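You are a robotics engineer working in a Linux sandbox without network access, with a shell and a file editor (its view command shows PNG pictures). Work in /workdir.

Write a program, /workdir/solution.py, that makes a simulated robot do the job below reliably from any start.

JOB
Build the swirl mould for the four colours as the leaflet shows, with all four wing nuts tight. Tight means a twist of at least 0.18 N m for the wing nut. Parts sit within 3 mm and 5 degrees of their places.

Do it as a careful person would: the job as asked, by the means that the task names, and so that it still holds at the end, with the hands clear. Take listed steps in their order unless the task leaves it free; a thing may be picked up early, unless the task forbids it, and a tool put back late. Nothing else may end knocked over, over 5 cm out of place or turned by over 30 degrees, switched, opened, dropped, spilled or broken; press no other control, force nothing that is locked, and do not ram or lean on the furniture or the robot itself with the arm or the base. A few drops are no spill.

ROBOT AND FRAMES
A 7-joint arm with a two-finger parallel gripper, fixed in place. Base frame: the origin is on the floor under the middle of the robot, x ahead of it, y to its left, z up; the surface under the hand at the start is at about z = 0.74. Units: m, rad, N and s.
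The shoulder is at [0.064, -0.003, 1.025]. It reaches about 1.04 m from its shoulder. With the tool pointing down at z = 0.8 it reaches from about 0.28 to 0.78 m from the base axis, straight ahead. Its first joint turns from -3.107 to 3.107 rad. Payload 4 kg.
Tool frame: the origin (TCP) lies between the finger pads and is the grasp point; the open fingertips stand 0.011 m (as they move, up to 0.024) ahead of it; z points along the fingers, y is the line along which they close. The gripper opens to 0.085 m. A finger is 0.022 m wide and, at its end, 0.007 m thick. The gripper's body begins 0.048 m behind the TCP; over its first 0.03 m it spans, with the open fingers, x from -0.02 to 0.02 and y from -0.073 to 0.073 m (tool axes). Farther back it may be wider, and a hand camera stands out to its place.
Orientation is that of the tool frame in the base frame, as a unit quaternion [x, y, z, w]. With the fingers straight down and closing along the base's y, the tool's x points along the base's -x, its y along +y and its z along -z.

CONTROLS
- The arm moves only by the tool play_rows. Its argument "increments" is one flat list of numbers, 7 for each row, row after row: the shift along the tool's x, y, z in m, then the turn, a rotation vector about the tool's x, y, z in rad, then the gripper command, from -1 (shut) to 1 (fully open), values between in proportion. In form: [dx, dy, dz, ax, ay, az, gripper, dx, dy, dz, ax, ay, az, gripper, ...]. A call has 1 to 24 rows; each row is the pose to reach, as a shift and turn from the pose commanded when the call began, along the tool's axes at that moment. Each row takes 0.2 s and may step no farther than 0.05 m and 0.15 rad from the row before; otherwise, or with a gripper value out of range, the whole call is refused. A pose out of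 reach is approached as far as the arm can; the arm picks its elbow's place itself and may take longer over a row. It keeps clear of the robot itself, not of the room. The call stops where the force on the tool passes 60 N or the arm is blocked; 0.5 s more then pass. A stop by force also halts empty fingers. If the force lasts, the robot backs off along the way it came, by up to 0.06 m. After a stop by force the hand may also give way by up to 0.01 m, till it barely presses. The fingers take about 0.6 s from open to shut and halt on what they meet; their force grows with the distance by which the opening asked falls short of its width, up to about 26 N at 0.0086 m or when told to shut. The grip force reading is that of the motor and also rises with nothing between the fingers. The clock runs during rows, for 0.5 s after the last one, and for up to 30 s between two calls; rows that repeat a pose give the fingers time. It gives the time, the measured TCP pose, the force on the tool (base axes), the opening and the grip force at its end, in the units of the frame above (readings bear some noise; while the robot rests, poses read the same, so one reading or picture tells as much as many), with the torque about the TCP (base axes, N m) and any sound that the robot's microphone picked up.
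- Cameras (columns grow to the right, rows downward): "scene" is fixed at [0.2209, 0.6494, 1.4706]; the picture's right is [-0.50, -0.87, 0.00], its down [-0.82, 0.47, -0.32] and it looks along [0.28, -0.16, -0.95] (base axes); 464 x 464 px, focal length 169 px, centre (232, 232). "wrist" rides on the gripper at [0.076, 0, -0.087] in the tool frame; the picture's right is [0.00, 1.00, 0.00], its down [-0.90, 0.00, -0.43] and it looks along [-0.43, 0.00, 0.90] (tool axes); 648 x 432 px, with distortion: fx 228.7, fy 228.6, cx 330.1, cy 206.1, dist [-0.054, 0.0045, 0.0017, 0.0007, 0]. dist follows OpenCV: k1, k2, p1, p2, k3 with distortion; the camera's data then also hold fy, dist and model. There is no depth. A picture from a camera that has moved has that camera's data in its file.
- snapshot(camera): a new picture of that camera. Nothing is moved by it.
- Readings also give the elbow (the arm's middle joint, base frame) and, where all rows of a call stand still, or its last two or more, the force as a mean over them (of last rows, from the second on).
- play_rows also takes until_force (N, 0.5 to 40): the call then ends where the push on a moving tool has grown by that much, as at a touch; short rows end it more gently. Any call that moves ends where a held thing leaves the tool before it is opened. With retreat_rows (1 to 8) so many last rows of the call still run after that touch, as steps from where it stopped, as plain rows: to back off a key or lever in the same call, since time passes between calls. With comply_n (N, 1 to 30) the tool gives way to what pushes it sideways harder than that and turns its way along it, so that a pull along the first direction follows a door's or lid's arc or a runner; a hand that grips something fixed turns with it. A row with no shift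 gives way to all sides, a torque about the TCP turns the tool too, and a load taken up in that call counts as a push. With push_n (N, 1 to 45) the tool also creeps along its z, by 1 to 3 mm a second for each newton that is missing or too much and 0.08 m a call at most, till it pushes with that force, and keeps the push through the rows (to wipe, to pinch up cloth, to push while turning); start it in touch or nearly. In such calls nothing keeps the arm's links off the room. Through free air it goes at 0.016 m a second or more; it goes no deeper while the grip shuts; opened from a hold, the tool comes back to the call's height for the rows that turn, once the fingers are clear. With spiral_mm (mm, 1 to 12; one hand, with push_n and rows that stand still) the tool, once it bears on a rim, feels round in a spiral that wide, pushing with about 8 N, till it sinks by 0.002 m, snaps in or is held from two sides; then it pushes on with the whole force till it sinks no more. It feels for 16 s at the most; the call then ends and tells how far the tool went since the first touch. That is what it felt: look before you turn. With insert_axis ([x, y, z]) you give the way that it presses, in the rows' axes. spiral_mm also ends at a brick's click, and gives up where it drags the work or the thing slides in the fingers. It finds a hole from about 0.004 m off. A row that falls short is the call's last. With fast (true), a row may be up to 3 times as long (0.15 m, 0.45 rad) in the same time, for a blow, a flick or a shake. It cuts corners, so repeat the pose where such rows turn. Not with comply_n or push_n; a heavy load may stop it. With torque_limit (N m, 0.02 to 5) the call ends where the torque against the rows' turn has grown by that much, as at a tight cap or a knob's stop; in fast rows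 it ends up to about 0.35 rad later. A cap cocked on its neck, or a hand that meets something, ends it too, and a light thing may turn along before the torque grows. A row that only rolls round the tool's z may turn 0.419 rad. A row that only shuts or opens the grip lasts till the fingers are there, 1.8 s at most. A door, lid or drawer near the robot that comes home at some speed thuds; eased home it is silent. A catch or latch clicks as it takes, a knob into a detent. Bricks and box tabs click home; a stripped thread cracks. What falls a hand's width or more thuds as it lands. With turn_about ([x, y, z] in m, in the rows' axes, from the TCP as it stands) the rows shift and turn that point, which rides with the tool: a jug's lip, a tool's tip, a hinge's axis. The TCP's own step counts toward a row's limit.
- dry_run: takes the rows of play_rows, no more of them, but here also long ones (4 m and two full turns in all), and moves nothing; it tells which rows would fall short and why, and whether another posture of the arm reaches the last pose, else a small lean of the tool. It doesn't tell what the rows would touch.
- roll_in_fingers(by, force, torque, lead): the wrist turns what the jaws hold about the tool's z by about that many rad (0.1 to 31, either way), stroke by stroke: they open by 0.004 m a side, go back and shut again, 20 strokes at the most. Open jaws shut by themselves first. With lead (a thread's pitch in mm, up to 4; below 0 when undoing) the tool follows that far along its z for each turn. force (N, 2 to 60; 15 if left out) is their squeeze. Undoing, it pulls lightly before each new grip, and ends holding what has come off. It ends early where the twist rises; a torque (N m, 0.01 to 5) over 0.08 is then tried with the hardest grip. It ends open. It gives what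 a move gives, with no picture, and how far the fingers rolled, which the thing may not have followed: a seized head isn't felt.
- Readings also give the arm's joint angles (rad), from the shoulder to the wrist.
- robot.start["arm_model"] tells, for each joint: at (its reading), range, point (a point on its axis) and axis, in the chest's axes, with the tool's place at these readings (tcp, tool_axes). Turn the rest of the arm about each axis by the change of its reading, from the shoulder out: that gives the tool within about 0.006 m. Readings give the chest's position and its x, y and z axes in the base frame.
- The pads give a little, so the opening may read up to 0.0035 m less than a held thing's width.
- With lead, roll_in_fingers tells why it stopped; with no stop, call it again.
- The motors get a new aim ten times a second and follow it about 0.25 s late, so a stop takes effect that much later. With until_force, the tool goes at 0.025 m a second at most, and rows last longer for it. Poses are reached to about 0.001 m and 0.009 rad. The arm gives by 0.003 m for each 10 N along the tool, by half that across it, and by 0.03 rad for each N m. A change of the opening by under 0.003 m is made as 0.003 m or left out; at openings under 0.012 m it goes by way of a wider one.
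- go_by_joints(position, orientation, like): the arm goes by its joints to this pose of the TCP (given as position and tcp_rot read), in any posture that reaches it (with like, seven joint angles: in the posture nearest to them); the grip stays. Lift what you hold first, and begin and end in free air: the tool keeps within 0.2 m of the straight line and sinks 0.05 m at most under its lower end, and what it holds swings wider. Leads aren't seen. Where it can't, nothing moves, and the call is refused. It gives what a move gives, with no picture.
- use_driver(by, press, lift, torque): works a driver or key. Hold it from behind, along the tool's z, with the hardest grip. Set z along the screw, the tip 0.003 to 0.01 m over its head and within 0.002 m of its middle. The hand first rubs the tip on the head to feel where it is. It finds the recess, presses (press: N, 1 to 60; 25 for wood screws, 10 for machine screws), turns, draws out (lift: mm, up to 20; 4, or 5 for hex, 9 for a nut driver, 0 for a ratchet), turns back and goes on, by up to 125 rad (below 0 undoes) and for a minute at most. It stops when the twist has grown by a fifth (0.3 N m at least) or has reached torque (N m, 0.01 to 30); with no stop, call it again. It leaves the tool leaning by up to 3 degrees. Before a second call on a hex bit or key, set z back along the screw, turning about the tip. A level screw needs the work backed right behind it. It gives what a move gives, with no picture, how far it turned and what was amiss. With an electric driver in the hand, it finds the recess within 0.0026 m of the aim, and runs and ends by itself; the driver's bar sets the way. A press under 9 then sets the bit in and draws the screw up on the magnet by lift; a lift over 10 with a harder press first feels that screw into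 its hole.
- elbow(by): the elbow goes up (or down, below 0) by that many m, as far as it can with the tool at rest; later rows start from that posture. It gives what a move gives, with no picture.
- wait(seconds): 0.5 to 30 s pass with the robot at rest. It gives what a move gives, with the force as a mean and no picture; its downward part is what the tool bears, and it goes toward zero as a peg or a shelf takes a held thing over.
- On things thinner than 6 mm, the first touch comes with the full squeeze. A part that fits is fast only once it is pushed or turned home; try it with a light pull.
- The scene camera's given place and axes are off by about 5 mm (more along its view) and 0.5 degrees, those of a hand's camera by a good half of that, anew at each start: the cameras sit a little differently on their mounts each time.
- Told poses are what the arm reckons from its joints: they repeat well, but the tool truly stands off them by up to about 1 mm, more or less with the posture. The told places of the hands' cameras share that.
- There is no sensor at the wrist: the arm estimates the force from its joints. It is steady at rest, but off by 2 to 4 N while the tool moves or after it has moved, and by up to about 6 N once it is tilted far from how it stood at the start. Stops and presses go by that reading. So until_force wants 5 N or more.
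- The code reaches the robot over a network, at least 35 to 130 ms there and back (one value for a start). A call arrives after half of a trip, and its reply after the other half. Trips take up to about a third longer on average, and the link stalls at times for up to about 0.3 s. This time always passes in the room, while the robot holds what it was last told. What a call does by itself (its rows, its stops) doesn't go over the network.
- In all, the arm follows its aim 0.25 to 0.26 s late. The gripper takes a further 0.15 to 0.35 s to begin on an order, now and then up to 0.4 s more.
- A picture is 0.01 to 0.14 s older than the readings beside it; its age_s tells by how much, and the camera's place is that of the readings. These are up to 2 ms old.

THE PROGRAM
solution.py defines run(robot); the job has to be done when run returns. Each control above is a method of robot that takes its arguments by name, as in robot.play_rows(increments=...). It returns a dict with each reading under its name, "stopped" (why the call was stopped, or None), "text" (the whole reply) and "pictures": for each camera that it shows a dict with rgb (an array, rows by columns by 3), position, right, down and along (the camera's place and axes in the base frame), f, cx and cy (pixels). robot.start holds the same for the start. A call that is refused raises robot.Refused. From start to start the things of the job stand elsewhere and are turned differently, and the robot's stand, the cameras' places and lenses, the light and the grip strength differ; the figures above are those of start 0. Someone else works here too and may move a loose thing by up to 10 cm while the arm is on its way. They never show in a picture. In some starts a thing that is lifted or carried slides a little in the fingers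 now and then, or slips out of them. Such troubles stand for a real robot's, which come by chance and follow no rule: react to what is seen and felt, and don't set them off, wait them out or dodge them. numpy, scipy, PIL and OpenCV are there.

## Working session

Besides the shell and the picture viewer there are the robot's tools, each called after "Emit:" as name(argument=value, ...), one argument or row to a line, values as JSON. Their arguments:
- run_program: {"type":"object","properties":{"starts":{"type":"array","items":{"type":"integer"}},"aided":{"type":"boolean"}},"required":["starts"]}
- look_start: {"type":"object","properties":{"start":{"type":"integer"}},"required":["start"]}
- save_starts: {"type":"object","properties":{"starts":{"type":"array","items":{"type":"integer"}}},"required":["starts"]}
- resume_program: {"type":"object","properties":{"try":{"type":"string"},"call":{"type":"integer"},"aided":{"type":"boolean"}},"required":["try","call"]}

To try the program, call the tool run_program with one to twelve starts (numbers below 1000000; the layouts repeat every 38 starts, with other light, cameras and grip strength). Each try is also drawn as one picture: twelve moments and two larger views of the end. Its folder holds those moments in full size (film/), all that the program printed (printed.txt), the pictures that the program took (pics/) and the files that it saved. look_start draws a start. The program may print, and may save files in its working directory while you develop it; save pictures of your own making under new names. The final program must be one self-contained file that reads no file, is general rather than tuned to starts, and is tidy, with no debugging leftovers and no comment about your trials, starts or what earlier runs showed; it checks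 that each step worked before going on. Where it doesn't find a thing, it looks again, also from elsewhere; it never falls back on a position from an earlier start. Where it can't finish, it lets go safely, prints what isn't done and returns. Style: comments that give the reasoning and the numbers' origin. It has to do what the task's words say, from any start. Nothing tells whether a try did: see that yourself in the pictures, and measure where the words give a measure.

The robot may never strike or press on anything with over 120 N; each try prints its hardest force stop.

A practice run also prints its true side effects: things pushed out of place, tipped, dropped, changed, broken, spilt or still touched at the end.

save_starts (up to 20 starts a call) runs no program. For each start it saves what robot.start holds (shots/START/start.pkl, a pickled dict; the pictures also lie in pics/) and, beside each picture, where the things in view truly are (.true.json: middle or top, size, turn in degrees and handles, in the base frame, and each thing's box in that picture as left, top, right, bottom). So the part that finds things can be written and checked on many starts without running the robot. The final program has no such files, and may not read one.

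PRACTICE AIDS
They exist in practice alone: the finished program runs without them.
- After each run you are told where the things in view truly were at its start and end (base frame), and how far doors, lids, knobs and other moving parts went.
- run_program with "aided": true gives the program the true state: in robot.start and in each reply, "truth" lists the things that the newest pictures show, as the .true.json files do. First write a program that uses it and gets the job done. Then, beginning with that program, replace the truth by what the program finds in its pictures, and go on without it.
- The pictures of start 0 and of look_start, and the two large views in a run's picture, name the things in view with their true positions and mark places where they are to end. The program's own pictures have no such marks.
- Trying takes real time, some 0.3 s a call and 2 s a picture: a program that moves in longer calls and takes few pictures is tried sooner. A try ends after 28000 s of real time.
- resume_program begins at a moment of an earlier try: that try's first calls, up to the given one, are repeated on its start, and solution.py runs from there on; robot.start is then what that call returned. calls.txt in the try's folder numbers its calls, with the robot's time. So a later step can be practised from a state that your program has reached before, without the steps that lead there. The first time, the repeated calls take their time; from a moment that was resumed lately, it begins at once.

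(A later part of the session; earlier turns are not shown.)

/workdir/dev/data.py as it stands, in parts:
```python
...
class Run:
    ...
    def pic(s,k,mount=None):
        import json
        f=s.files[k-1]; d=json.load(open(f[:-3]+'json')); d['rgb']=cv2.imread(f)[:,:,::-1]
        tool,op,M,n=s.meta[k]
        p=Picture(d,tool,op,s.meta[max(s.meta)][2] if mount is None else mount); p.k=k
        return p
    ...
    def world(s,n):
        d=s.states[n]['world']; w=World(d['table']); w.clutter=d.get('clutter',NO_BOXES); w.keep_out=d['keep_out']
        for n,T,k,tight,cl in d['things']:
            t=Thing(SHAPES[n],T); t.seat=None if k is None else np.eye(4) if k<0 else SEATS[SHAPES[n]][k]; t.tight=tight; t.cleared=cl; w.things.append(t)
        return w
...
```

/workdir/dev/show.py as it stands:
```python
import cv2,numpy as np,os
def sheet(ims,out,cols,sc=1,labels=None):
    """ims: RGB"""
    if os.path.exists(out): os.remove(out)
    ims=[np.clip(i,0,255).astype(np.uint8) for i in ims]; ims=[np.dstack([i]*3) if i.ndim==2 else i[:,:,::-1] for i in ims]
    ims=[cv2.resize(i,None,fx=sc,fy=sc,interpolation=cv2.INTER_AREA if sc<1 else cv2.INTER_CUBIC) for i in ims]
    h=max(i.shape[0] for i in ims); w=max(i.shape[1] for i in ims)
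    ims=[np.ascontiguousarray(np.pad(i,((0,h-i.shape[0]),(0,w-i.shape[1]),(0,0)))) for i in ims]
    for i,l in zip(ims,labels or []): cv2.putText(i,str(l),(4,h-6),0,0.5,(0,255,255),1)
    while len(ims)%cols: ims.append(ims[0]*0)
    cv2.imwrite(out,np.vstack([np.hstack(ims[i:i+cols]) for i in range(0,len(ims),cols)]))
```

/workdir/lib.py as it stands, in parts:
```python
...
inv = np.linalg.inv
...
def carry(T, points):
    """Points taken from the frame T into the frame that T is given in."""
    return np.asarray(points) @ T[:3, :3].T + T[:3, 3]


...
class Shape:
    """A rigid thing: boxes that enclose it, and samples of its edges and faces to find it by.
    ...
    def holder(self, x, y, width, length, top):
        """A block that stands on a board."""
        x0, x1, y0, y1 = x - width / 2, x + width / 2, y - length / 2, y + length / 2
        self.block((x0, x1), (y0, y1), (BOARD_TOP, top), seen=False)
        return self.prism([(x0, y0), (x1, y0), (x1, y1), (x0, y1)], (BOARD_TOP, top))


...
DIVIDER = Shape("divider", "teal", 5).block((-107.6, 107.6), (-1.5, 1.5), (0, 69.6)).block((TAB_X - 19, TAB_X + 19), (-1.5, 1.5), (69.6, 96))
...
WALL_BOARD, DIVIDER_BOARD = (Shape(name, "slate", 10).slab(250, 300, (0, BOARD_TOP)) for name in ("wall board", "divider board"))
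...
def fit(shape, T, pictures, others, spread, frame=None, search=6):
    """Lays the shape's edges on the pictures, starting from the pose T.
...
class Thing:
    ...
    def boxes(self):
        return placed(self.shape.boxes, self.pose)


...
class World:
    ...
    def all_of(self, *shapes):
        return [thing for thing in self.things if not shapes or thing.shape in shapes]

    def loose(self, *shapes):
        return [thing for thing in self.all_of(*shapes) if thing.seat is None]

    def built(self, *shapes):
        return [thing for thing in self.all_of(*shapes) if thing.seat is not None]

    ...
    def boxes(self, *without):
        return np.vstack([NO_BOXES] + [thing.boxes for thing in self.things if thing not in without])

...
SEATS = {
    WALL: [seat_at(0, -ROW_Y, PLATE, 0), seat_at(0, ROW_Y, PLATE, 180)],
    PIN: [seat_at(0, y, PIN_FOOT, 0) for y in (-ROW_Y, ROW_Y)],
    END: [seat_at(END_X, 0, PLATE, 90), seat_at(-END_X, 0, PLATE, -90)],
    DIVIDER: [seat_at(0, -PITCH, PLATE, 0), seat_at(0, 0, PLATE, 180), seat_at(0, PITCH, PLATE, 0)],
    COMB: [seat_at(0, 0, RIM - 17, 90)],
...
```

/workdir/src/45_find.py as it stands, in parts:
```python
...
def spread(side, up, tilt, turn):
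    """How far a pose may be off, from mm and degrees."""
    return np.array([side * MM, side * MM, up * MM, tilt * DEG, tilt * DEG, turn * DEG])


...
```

View /workdir/v.png

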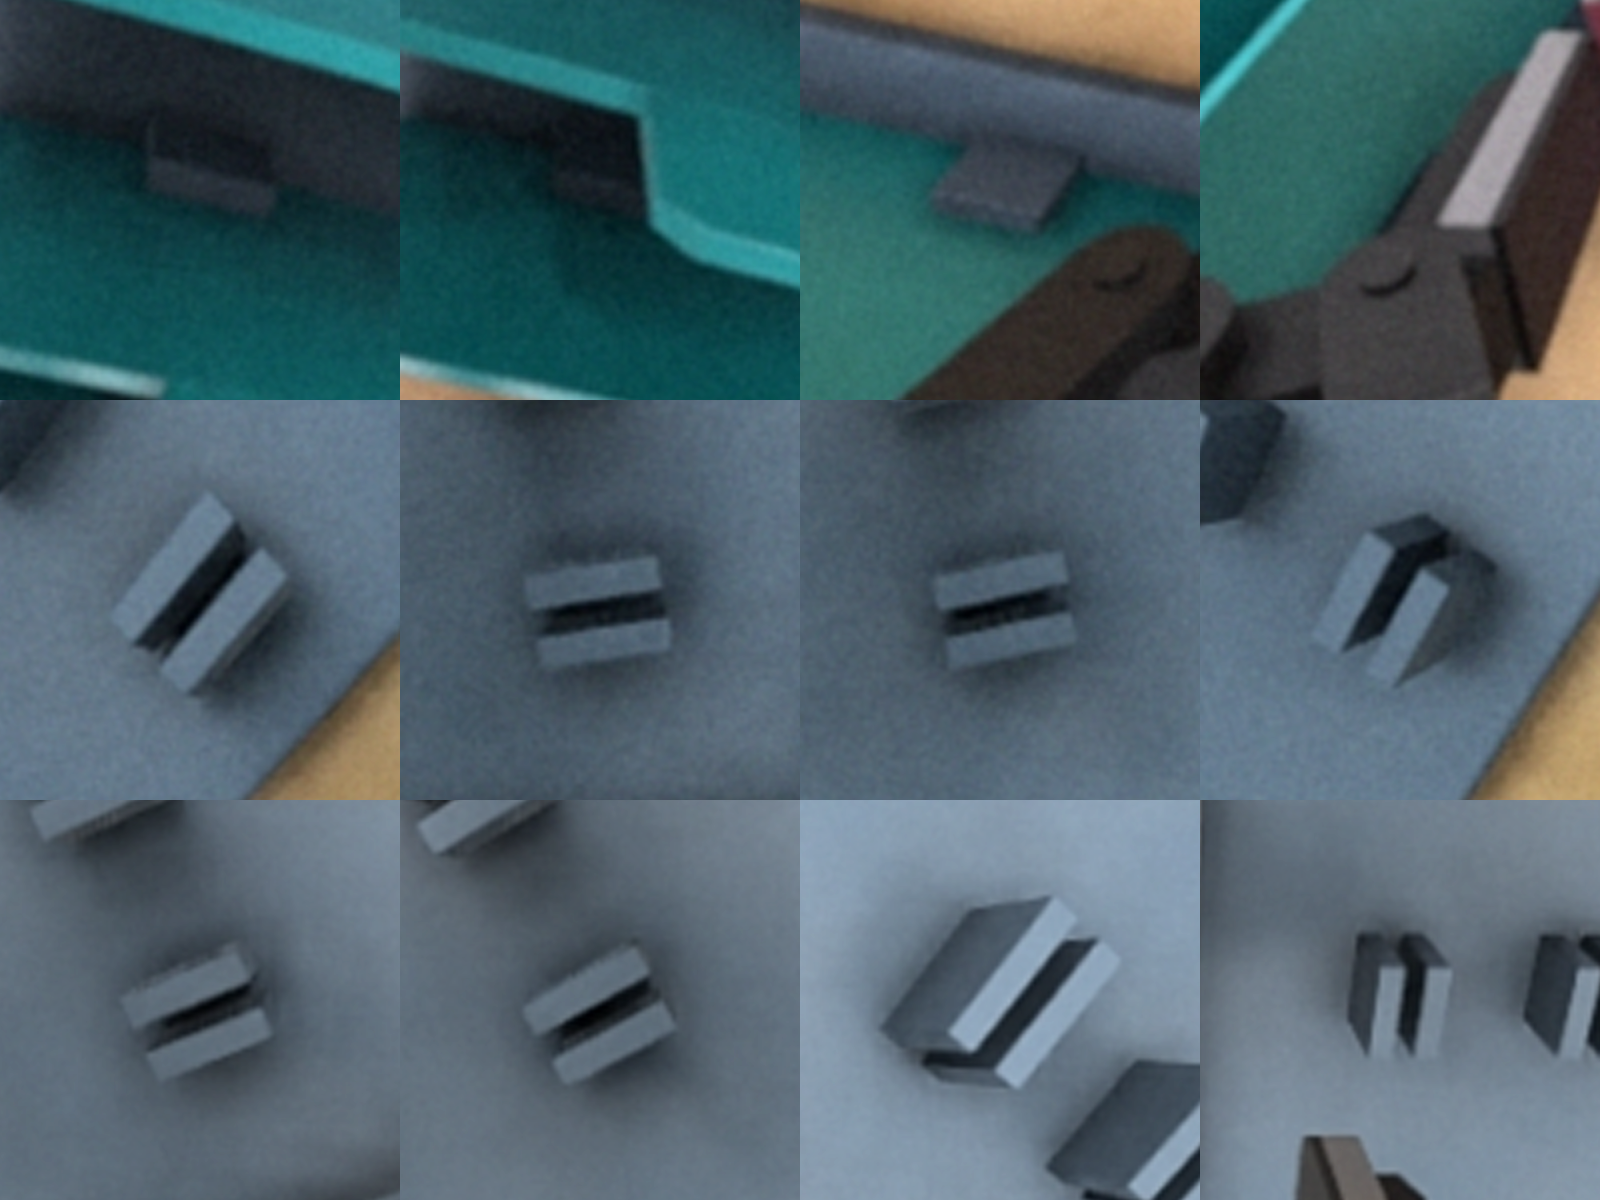

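```bash
cd /workdir; cat > dev/tmp.py <<'E'
from data import *
def model(g,w,l,h,px=38,y0=70):
    s=Shape('cheeks','slate',2)
    for x,y in itertools.product((65-px,65,65+px),(-y0,y0)):
        for side in (-1,1): s.holder(x+side*(g+w)/2,y,w-g,l,h)
    return s
data=[]
for name in ('027_start15','027_start32','027_start25','027_start27'):
    r=Run(name); n=max(r.states); w=r.world(n); B=w.all_of(DIVIDER_BOARD)[0]
    n0=min(m for m in r.states if len(r.world(m).built(DIVIDER))==3)
    best=[]
    for k,m in r.meta.items():
        if m[3]<n0: continue
        eye=(m[0]@m[2]); l=carry(inv(eye),carry(B.pose,(0.065,0,0.02)))
        if l[2]>0 and abs(l[0]/l[2])<1.1 and abs(l[1]/l[2])<0.8: best.append((np.linalg.norm(l),k))
    best.sort(); data.append(([r.pic(k) for d,k in best[:6]],B.pose,w.boxes(B,*w.loose(*SEATS))))
    print(name,[round(d,2) for d,k in best[:6]])
def score(*p):
    s=model(*p); return np.mean([fit(s,T,[pic],o,spread(1.5,0.5,0.1,0.5),search=5).support for P,T,o in data for pic in P])
p=[2.4,7.2,20,26,38,70]
for it in range(2):
    for i,st in enumerate((0.2,0.2,0.5,1,0.2,0.4)):
        R=[(score(*p[:i],p[i]+d*st,*p[i+1:]),p[i]+d*st) for d in (-2,-1,0,1,2)]
        p[i]=max(R)[1]; print(i,[(round(a,3),round(b,1)) for a,b in R])
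E
cd dev; OMP_NUM_THREADS=1 python tmp.py 2>&1 | sed 's/np.float64//g'; grep -n "def spread" -A6 ../src/45_find.py
```

```text
027_start15 [(0.16), (0.17), (0.17), (0.19), (0.22), (0.23)]
027_start32 [(0.18), (0.19), (0.21), (0.24), (0.25), (0.27)]
027_start25 [(0.18), (0.19), (0.22), (0.24), (0.25), (0.25)]
027_start27 [(0.15), (0.17), (0.18), (0.19), (0.21), (0.23)]
0 [((0.793), 2.0), ((0.8), 2.2), ((0.771), 2.4), ((0.709), 2.6), ((0.639), 2.8)]
1 [((0.837), 6.8), ((0.833), 7.0), ((0.8), 7.2), ((0.726), 7.4), ((0.643), 7.6)]
2 [((0.831), 19.0), ((0.845), 19.5), ((0.837), 20.0), ((0.807), 20.5), ((0.749), 21.0)]
3 [((0.747), 24), ((0.841), 25), ((0.845), 26), ((0.78), 27), ((0.725), 28)]
4 [((0.819), 37.6), ((0.841), 37.8), ((0.845), 38.0), ((0.84), 38.2), ((0.832), 38.4)]
5 [((0.799), 69.2), ((0.835), 69.6), ((0.845), 70.0), ((0.837), 70.4), ((0.805), 70.8)]
0 [((0.827), 1.8), ((0.846), 2.0), ((0.845), 2.2), ((0.822), 2.4), ((0.771), 2.6)]
1 [((0.797), 6.4), ((0.838), 6.6), ((0.846), 6.8), ((0.842), 7.0), ((0.81), 7.2)]
2 [((0.781), 18.5), ((0.833), 19.0), ((0.846), 19.5), ((0.836), 20.0), ((0.803), 20.5)]
3 [((0.754), 24), ((0.844), 25), ((0.846), 26), ((0.774), 27), ((0.719), 28)]
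4 [((0.823), 37.6), ((0.841), 37.8), ((0.846), 38.0), ((0.84), 38.2), ((0.832), 38.4)]
5 [((0.793), 69.2), ((0.835), 69.6), ((0.846), 70.0), ((0.837), 70.4), ((0.805), 70.8)]
256:def spread(side, up, tilt, turn):
257-    """How far a pose may be off, from mm and degrees."""
258-    return np.array([side * MM, side * MM, up * MM, tilt * DEG, tilt * DEG, turn * DEG])
259-
260-
261-def lying(shape, *turns):
262-    """Poses of a shape, turned about its length by so many degrees, halfway between table and board."""
```

```bash
cd /workdir; cat src/45_find.py
```

```text
# ---------------------------------------------------------------------------
# Finding: colour tells roughly where a thing is, then its edges tell exactly.
# ---------------------------------------------------------------------------

# Colours count against the table's wood, which takes out the light and the camera's cast.
# Each is log(R/G) and log(G/B), how far the two may be off, and the range of log(G).
TINTS = {
    "wood": (0.0, 0.0, 0.16, -1.0, 0.4),
    "slate": (-0.33, -0.48, 0.09, -0.9, -0.08),
    "paper": (-0.17, -0.28, 0.11, -0.05, 1.0),
    "grey": (-0.22, -0.37, 0.09, -0.15, 0.3),
    "white": (-0.19, -0.32, 0.11, 0.15, 1.0),
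    "steel": (-0.19, -0.32, 0.11, -0.35, 1.0),
    "neutral": (-0.19, -0.32, 0.2, -9, 9),
    "black": (-0.19, -0.32, 0.13, -1.6, -0.45),
    "pink": (0.42, -0.55, 0.3, -1.6, 0.4),
    "teal": (-1.4, -0.36, 0.75, -1.6, 0.5),
    "brass": (0.08, 0.75, 0.55, -1.2, 0.8),
}
COLOURED = ("pink", "teal", "brass")  # these show on shaded sides as well; the others on lit tops only
LAYER = 6 * MM


def colours(picture):
    light = np.log(cv2.GaussianBlur(picture.rgb, (0, 0), 0.6) + 4)
    return np.dstack([light[..., 0] - light[..., 1], light[..., 1] - light[..., 2], light[..., 1]])


def wood_colour(pictures):
    """The wood is by far the largest warm-coloured thing in view."""
    pixels = np.vstack([colours(picture)[::3, ::3].reshape(-1, 3) for picture in pictures])
    return np.median(pixels[np.all((pixels[:, :2] > (0.08, 0.15)) & (pixels[:, :2] < (0.6, 0.75)), axis=1)], axis=0)


def likeness(colour, tint):
    """How much each pixel looks like a tint, from 0 to 1. "bare" is wood or board, and "edge" is any contrast.

    "rim of" a tint is where that tint ends.
    """
    if tint.startswith("rim of "):
        return cv2.blur(cv2.morphologyEx(likeness(colour, tint.split()[-1]), cv2.MORPH_GRADIENT, None), (3, 3))
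    if tint == "something":
        return 1 - likeness(colour, "bare")
    if tint == "bare":
        return np.maximum(likeness(colour, "wood"), likeness(colour, "slate"))
    if tint == "edge":
        light = np.exp(colour[..., 2])
        slope = np.hypot(*np.gradient(light)) / (light + 0.25)
        return slope / (slope + 0.06)
    red, yellow, width, darkest, brightest = TINTS[tint]
    off = np.hypot(colour[..., 0] - red, colour[..., 1] - yellow) / width
    lit = np.minimum(colour[..., 2] - darkest, brightest - colour[..., 2]) / 0.15 + 0.5
    return np.clip(lit, 0, 1) / (1 + off**6)


def probes(shape, T):
    """What a shape should show from above, as (tint, points): its colour, its upper edges, and the ground beside it."""
    points, normals = shape.faces.transpose(1, 0, 2)
    inner = carry(T, points[normals @ T[2, :3] > (-0.5 if shape.tint in COLOURED else 0.5)])
    points, _, one, other = (shape.edges[shape.radii == 0] @ T[:3, :3].T).transpose(1, 0, 2)
    points, out = points + T[:3, 3], (one + other) * (1, 1, 0)
    upper = points[np.maximum(one[:, 2], other[:, 2]) > 0.5]
    outer = (points + max(4, shape.step * 0.7) * MM * unit(out))[np.linalg.norm(out, axis=1) > 0.3]
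    outer = outer[(apart(outer, placed(shape.boxes, T)) > 2 * MM) & (outer[:, 2] > inner[:, 2].min() - 10 * MM)]
    ground = "wood" if shape.tint == "slate" else "bare"
    random = np.random.default_rng(0)
    return [(tint, random.permutation(points)[:70]) for tint, points in ((shape.tint, inner), ("edge", upper), (ground, outer))]


def outline_map(picture, boxes):
    """For each pixel, the height of the highest of the boxes that it may show, or 0."""
    tops = np.zeros(picture.rgb.shape[:2], np.float32)
    for ends in sorted(corners(boxes).reshape(-1, 8, 3), key=lambda ends: ends[:, 2].max()):
        outline = cv2.convexHull(np.rint(picture.project((ends[:, None] + ends) / 2)).astype(np.int32).reshape(-1, 2))
        cv2.fillConvexPoly(tops, outline, ends[:, 2].max())
        cv2.polylines(tops, [outline], True, ends[:, 2].max(), 3)
    return tops


class Survey:
    """Pictures of one area from several sides, less what known things account for in them."""

    def __init__(self, pictures, wood, area, half, cell):
        self.pictures, self.area, self.half, self.cell = pictures, at_height(area, 0), np.array(half), cell
        self.colours = [(colours(picture) - own).astype(np.float32)
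                        for picture, own in zip(pictures, np.broadcast_to(wood, (len(pictures), 3)))]
        # A pixel that is accounted for tells only about places above the thing that it shows.
        self.tops = [np.pad(outline_map(picture, picture.hand[:-3])[2:-2, 2:-2] * 2, 2, constant_values=2) for picture in pictures]
        self.open = [np.float32(tops == 0) for tops in self.tops]
        self.images = {}
        grid = np.stack(np.meshgrid(*(np.arange(-h, h, cell) for h in half), [0], indexing="ij"), -1)[:, :, 0]
        self.floor = carry(self.area, grid)

    def cover(self, boxes, tint=None):
        """Accounts for the pixels where these boxes are; given their tint, only for those that show it, as things may lie on them."""
        self.images = {}
        for picture, colour, mask, tops in zip(self.pictures, self.colours, self.open, self.tops):
            own = outline_map(picture, boxes)
            shown = (own > 0) * (likeness(colour, tint) if tint else 1)
            mask *= 1 - shown
            np.maximum(tops, own * (shown > 0.1), out=tops)

    def confine(self):
        """Leaves out what is grey beyond the area: floor and walls have the colours of steel and of the mould."""
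        rim = np.vstack([self.floor[0], self.floor[:, -1], self.floor[-1, ::-1], self.floor[::-1, 0]]) + TABLE * UP
        for picture, colour, mask, tops in zip(self.pictures, self.colours, self.open, self.tops):
            beyond = cv2.fillPoly(np.ones_like(mask), [np.rint(picture.project(rim)).astype(np.int32)], 0)
            mask *= 1 - beyond * likeness(colour, "neutral")
            np.maximum(tops, beyond * 2, out=tops)
        return self

    def vote(self, tint, pixels, heights):
        """In what share of the pictures points at these pixels and heights show a tint. Unseen ones count as undecided."""
        if tint not in self.images:
            self.images[tint] = [np.dstack([likeness(colour, tint) * mask, mask, tops])
                                 for colour, mask, tops in zip(self.colours, self.open, self.tops)]
        shown, seen = 0.1, 0.3
        for votes, mask, tops in (cv2.split(sample(*entry)) for entry in zip(self.images[tint], pixels)):
            shown, seen = shown + votes, seen + np.maximum(mask, tops < heights)
        return shown / seen

    def share(self, tint, points):
        return self.vote(tint, (picture.project(points[None]) for picture in self.pictures), points[:, 2])[0]

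    def layer(self, tint, height):
        """The share all over the area at one height. The projection is smooth, so every fourth cell is enough for it."""
        coarse = cv2.resize(self.floor, None, fx=0.25, fy=0.25) + height * UP
        pixels = (cv2.resize(np.float32(picture.project(coarse)), self.floor.shape[1::-1]) for picture in self.pictures)
        return self.vote(tint, pixels, float(height))

    def score(self, shape, T):
        return np.mean([self.share(tint, points).mean() for tint, points in probes(shape, T)])

    def search(self, shape, lying, count):
        """The best places for a shape that lies so, over all shifts and turns on the table: (score, pose) pairs."""
        sets = probes(shape, lying)
        points = np.vstack([points for _, points in sets])
        weights = np.hstack([np.full(len(points), 1 / len(points) / len(sets), np.float32) for _, points in sets])
        keys = [(tint, round(z / LAYER)) for tint, points in sets for z in points[:, 2]]
        layers = sorted(set(keys))
        layer = np.array([layers.index(key) for key in keys])
        centre = points[np.argmin(np.linalg.norm(sets[0][1] - sets[0][1].mean(0), axis=1))] * (1, 1, 0)
        size = np.linalg.norm((points - centre)[:, :2], axis=1).max()
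        rim = int(size / self.cell) + 2
        volume = np.pad([self.layer(tint, points[layer == i, 2].mean()) for i, (tint, _) in enumerate(layers)],
                        ((0, 0), (rim, rim), (rim, rim)))
        stride = max(1, round(shape.step * 0.6 * MM / self.cell))
        cells = np.argwhere(volume[np.unique(layer[:len(sets[0][1])])].max(0)[::stride, ::stride] > 0.4) * stride
        yaws = np.linspace(0, 2 * np.pi, max(24, int(6 * size / stride / self.cell)), endpoint=False)
        scores = np.zeros((len(cells), len(yaws)))
        for i, yaw in enumerate(yaws):
            steps = np.rint(carry(turn_z(yaw), points - centre)[:, :2] / self.cell).astype(int)
            offsets = (layer * volume.shape[1] + steps[:, 0]) * volume.shape[2] + steps[:, 1]
            scores[:, i] = volume.take((cells @ (volume.shape[2], 1))[:, None] + offsets) @ weights
        found = []
        while len(found) < count and scores.max(initial=0) > 0.05:
            best, i = np.unravel_index(scores.argmax(), scores.shape)
            spot = self.area @ shift(*((cells[best] - rim) * self.cell - self.half))
            found.append((scores[best, i], spot @ turn_z(yaws[i]) @ pose(-centre) @ lying))
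            scores[np.linalg.norm(cells - cells[best], axis=1) * self.cell < 0.02] = 0
        return found

    def without(self, boxes, tint):
        rest = copy.copy(self)
        rest.open, rest.tops = copy.deepcopy((self.open, self.tops))
        rest.cover(boxes, tint)
        return rest

    def hunt(self, shape, cue, others):
        """Likely poses of a shape at any tilt and height, the best first.

        Many random poses each climb towards where all pictures show the shape's colour and edges. The laggards drop out.
        """
        size, origin = np.array([self.cell, self.cell, 3 * MM]), np.r_[-self.half, TABLE]
        tint, edge = (np.pad(np.dstack([self.layer(tint, z) for z in np.arange(TABLE, TABLE + 0.18, size[2])]), 1)
                      for tint in (shape.tint, cue))
        # What a part hides seems to have its colour, but the part can't be inside something else.
        cells = np.argwhere(tint > 0.4)
        tint[tuple(cells[apart(carry(self.area, origin + (cells - 1) * size), others) < 0].T)] = 0
        edge *= ndimage.maximum_filter(tint, 3)
        cells = np.argwhere((tint > 0.6) & (edge > 0.3))
        if not len(cells):
            return []
        random, centre = np.random.default_rng(0), middle(shape, np.eye(4))
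        rims, _, one, other = random.permutation(shape.edges)[:60].transpose(1, 0, 2)
        points = np.vstack([rims, random.permutation(shape.faces[:, 0])[:20], (rims + 8 * MM * unit(one + other))[:20]]) - centre
        length = np.linalg.norm(points, axis=1).max()

        def merit(places, turns):
            """The colour has to fill the shape, and to end where it does."""
            cloud = np.float32(turns.as_matrix() / size[:, None]) @ np.float32(points.T) + np.float32((places - origin) / size + 1.5)[..., None]
            at = np.ravel_multi_index(tuple(cloud.astype(int).transpose(1, 0, 2)), tint.shape, mode="clip")
            return tint.take(at[:, :-20]).mean(1) - 0.4 * tint.take(at[:, -20:]).mean(1) + 2 * edge.take(at[:, :60]).mean(1)

        turns = Rotation.random(40000, random)
        places = origin + (random.choice(cells, len(turns)) - 1) * size - turns.apply(random.choice(points[:60], len(turns)))
        scores = merit(places, turns)
        for scale, climbers in zip(np.geomspace(1, 0.15, 16), np.geomspace(800, 40, 16).astype(int)):
            best = leaders(scores, np.rint(places / (2 * length)), climbers).repeat(10000 // climbers)
            # Each try varies only some of the six freedoms, since a long thing is far better fixed in some than in others.
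            change = random.normal(0, scale, (len(best), 6)) * random.random((len(best), 6)) ** 3
            change[::len(best) // climbers] = 0
            places, turns = places[best] + turns[best].apply(change[:, :3]) * 0.4 * length, turns[best] * Rotation.from_rotvec(change[:, 3:])
            scores = merit(places, turns).reshape(climbers, -1)
            best = scores.argmax(1) + np.arange(climbers) * scores.shape[1]
            places, turns, scores = places[best], turns[best], scores.max(1)
        return [self.area @ pose(places[i], turns[i].as_rotvec()) @ pose(-centre) for i in np.argsort(-scores)]


def leaders(scores, groups, count):
    """Indices of the best scores. Each counts for less the more there are ahead of it in its group, so that no place takes all."""
    order = np.argsort(-scores)[:20 * count]
    ahead = Counter()
    handicap = []
    for group in map(tuple, groups[order]):
        handicap.append(ahead[group] / count)
        ahead[group] += 1
    return order[np.argsort(handicap - scores[order])[:count]]


def lowest(shape, T):
    return carry(T, shape.edges[:, 0])[:, 2].min()


def resting(shape, T, height=TABLE):
    """T raised or lowered till the shape's lowest point is at this height."""
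    return moved(T, (height - lowest(shape, T)) * UP)


def middle(shape, T):
    return carry(T, (corners(shape.boxes).min(0) + corners(shape.boxes).max(0)) / 2)


def about_middle(shape, T, turn):
    """T turned about the shape's middle by a rotation vector in the outer frame."""
    return pose(middle(shape, T), turn) @ pose(-middle(shape, T)) @ T


def farthest(shape, A, B):
    """How far a shape's corners lie apart at most between two poses."""
    points = corners(shape.boxes)
    return np.linalg.norm(carry(A, points) - carry(B, points), axis=1).max()


def settled(shape, T):
    """Most things lie flat on the table or on a board, and bars on their rails."""
    axis = T[:3, np.argmax(np.abs(T[2, :3]))]
    for option in (about_middle(shape, T, np.cross(axis * np.sign(axis[2]), UP)), T):
        level = np.clip(round((lowest(shape, option) - TABLE) / (BOARD_TOP * MM)), 0, 2 if shape is BAR else 1)
        option = resting(shape, option, TABLE + level * BOARD_TOP * MM)
        if farthest(shape, T, option) < 3.5 * MM and gap(T, option)[1] < 6 * DEG:
            return option
    return T


def spread(side, up, tilt, turn):
    """How far a pose may be off, from mm and degrees."""
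    return np.array([side * MM, side * MM, up * MM, tilt * DEG, tilt * DEG, turn * DEG])


def lying(shape, *turns):
    """Poses of a shape, turned about its length by so many degrees, halfway between table and board."""
    return [resting(shape, turn_x(turn * DEG), TABLE + BOARD_TOP * MM / 2) for turn in turns]


# How many there are of each thing, how they may lie, and how far off their colour may put them.
# Large things come first, as they hide small ones.
Kind = namedtuple("Kind", "count poses spread")
KINDS = {
    LEAFLET: Kind(1, [shift(z=TABLE + 3 * MM) @ turn_x(55 * DEG)], spread(8, 1, 0.5, 2)),
    BASE: Kind(1, [shift(z=TABLE)], spread(4, 0.3, 0.05, 1.5)),
    WALL: Kind(2, lying(WALL, 0, 90, -90), spread(4, 4, 1, 1.5)),
    DIVIDER: Kind(3, lying(DIVIDER, 0, 90, -90), spread(4, 4, 1, 1.5)),
    END: Kind(2, lying(END, 0, 90, -90), spread(4, 4, 1.5, 4)),
    PIN: Kind(2, lying(PIN, 0, 90), spread(3, 4, 2, 3)),
    COMB: Kind(1, lying(COMB, 0, 90, 180), spread(4, 4, 2, 3)),
    BAR: Kind(2, [shift(z=TABLE + 0.016)] + lying(BAR, 0), spread(4, 4, 1.5, 3)),
    NUT: Kind(4, lying(NUT, 0, 90, 118), spread(3, 4, 8, 10)),
}
BOARDS = Kind(2, [shift(z=TABLE)], spread(5, 0.3, 0.05, 2))
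FALLEN = spread(4, 4, 5, 4)
Sighting = namedtuple("Sighting", "merit pose")
# Colour score plus edge support. Real things come to 1.0 or more, mostly to 1.3; chance matches to 0.95 or less.
CONVINCING, CLEAR = 0.98, 1.25


def sighting(survey, shape, T, others, play):
    """A fit near T and its merit. A few edges match anywhere, and nothing lies inside the table or another thing."""
    one = fit(shape, T, survey.pictures, others, play)
    buried = np.mean(apart(carry(one.pose, shape.edges[:, 0]), others) < -2 * MM)
    if shape in SEATS and (lowest(shape, one.pose) < TABLE - 5 * MM or buried > 0.25 and shape is not PIN):
        return Sighting(0, one.pose)
    return Sighting(one.support * min(1, one.count / 100) + survey.score(shape, one.pose), one.pose)


def turned_over(shape, T):
    """The other three ways that a shape's body can fill the same place."""
    centre = shape.boxes[0, 3] if shape is DIVIDER else middle(shape, np.eye(4))
    return [T @ pose(centre, np.pi * axis) @ pose(-centre) for axis in np.eye(3)]


def right_way_round(shape, T, pictures, others):
    """Only their grooves tell the two sides of a wall or an end apart. Grooves out of sight count as undecided."""
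    def shown(T):
        one = fit(shape.grooves, T, pictures, others, spread(0.3, 0.3, 0.1, 0.1), search=0)
        return (one.support * one.count + 3) / (one.count + 10)

    return max((T, T @ turn_z(np.pi)), key=shown) if shape.grooves else T


def find(survey, shape, kind, others, hints=()):
    """Poses of up to kind.count things of one shape, the clearest first. Hints are places where one was seen before."""
    def new(T):
        return all(clearance(placed(shape.boxes, T), placed(shape.boxes, old)) > (-MM if shape is not DIVIDER else -2.5 * MM)
                   and np.linalg.norm(middle(shape, T) - middle(shape, old)) > 5 * MM for old in found)

    def best_with(poses, play):
        sightings.extend(sighting(survey, shape, T, others, play) for T in poses)
        return max((seen for seen in sightings if new(seen.pose)), key=lambda seen: seen.merit, default=Sighting(0, None))

    def variants(seen):
        return [seen.pose, *turned_over(shape, seen.pose)] if seen.merit else []

    guesses = [guess for T in kind.poses for guess in survey.search(shape, T, 6 * kind.count)]
    guesses = [T for _, T in sorted(guesses, key=lambda guess: -guess[0])]
    found, sightings, hunted = [], [], set()
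    best_with(hints, kind.spread)
    # One thing gives rise to many guesses, so they are tried a few at a time, and weeded after each find.
    for _ in range(kind.count + 1):
        best = best_with([about_middle(shape, T, turn * UP) for T in guesses[:4] for turn in (0, np.pi)], kind.spread)
        if shape in SEATS:
            best = best_with(variants(best), FALLEN)
            for cue in ("rim of " + shape.tint, "edge"):
                if best.merit < CLEAR and (cue, len(found)) not in hunted:  # it may have fallen, and lie in any way
                    hunted.add((cue, len(found)))
                    rest = survey.without(np.vstack([NO_BOXES] + [placed(shape.boxes, T) for T in found]), shape.tint)
                    best = best_with(variants(best_with(rest.hunt(shape, cue, others), FALLEN)), FALLEN)
        found += [best.pose] if best.merit > CONVINCING else []
        guesses = [T for T in guesses[4:] if new(T)]
        if len(found) == kind.count:
            break
    return found
```

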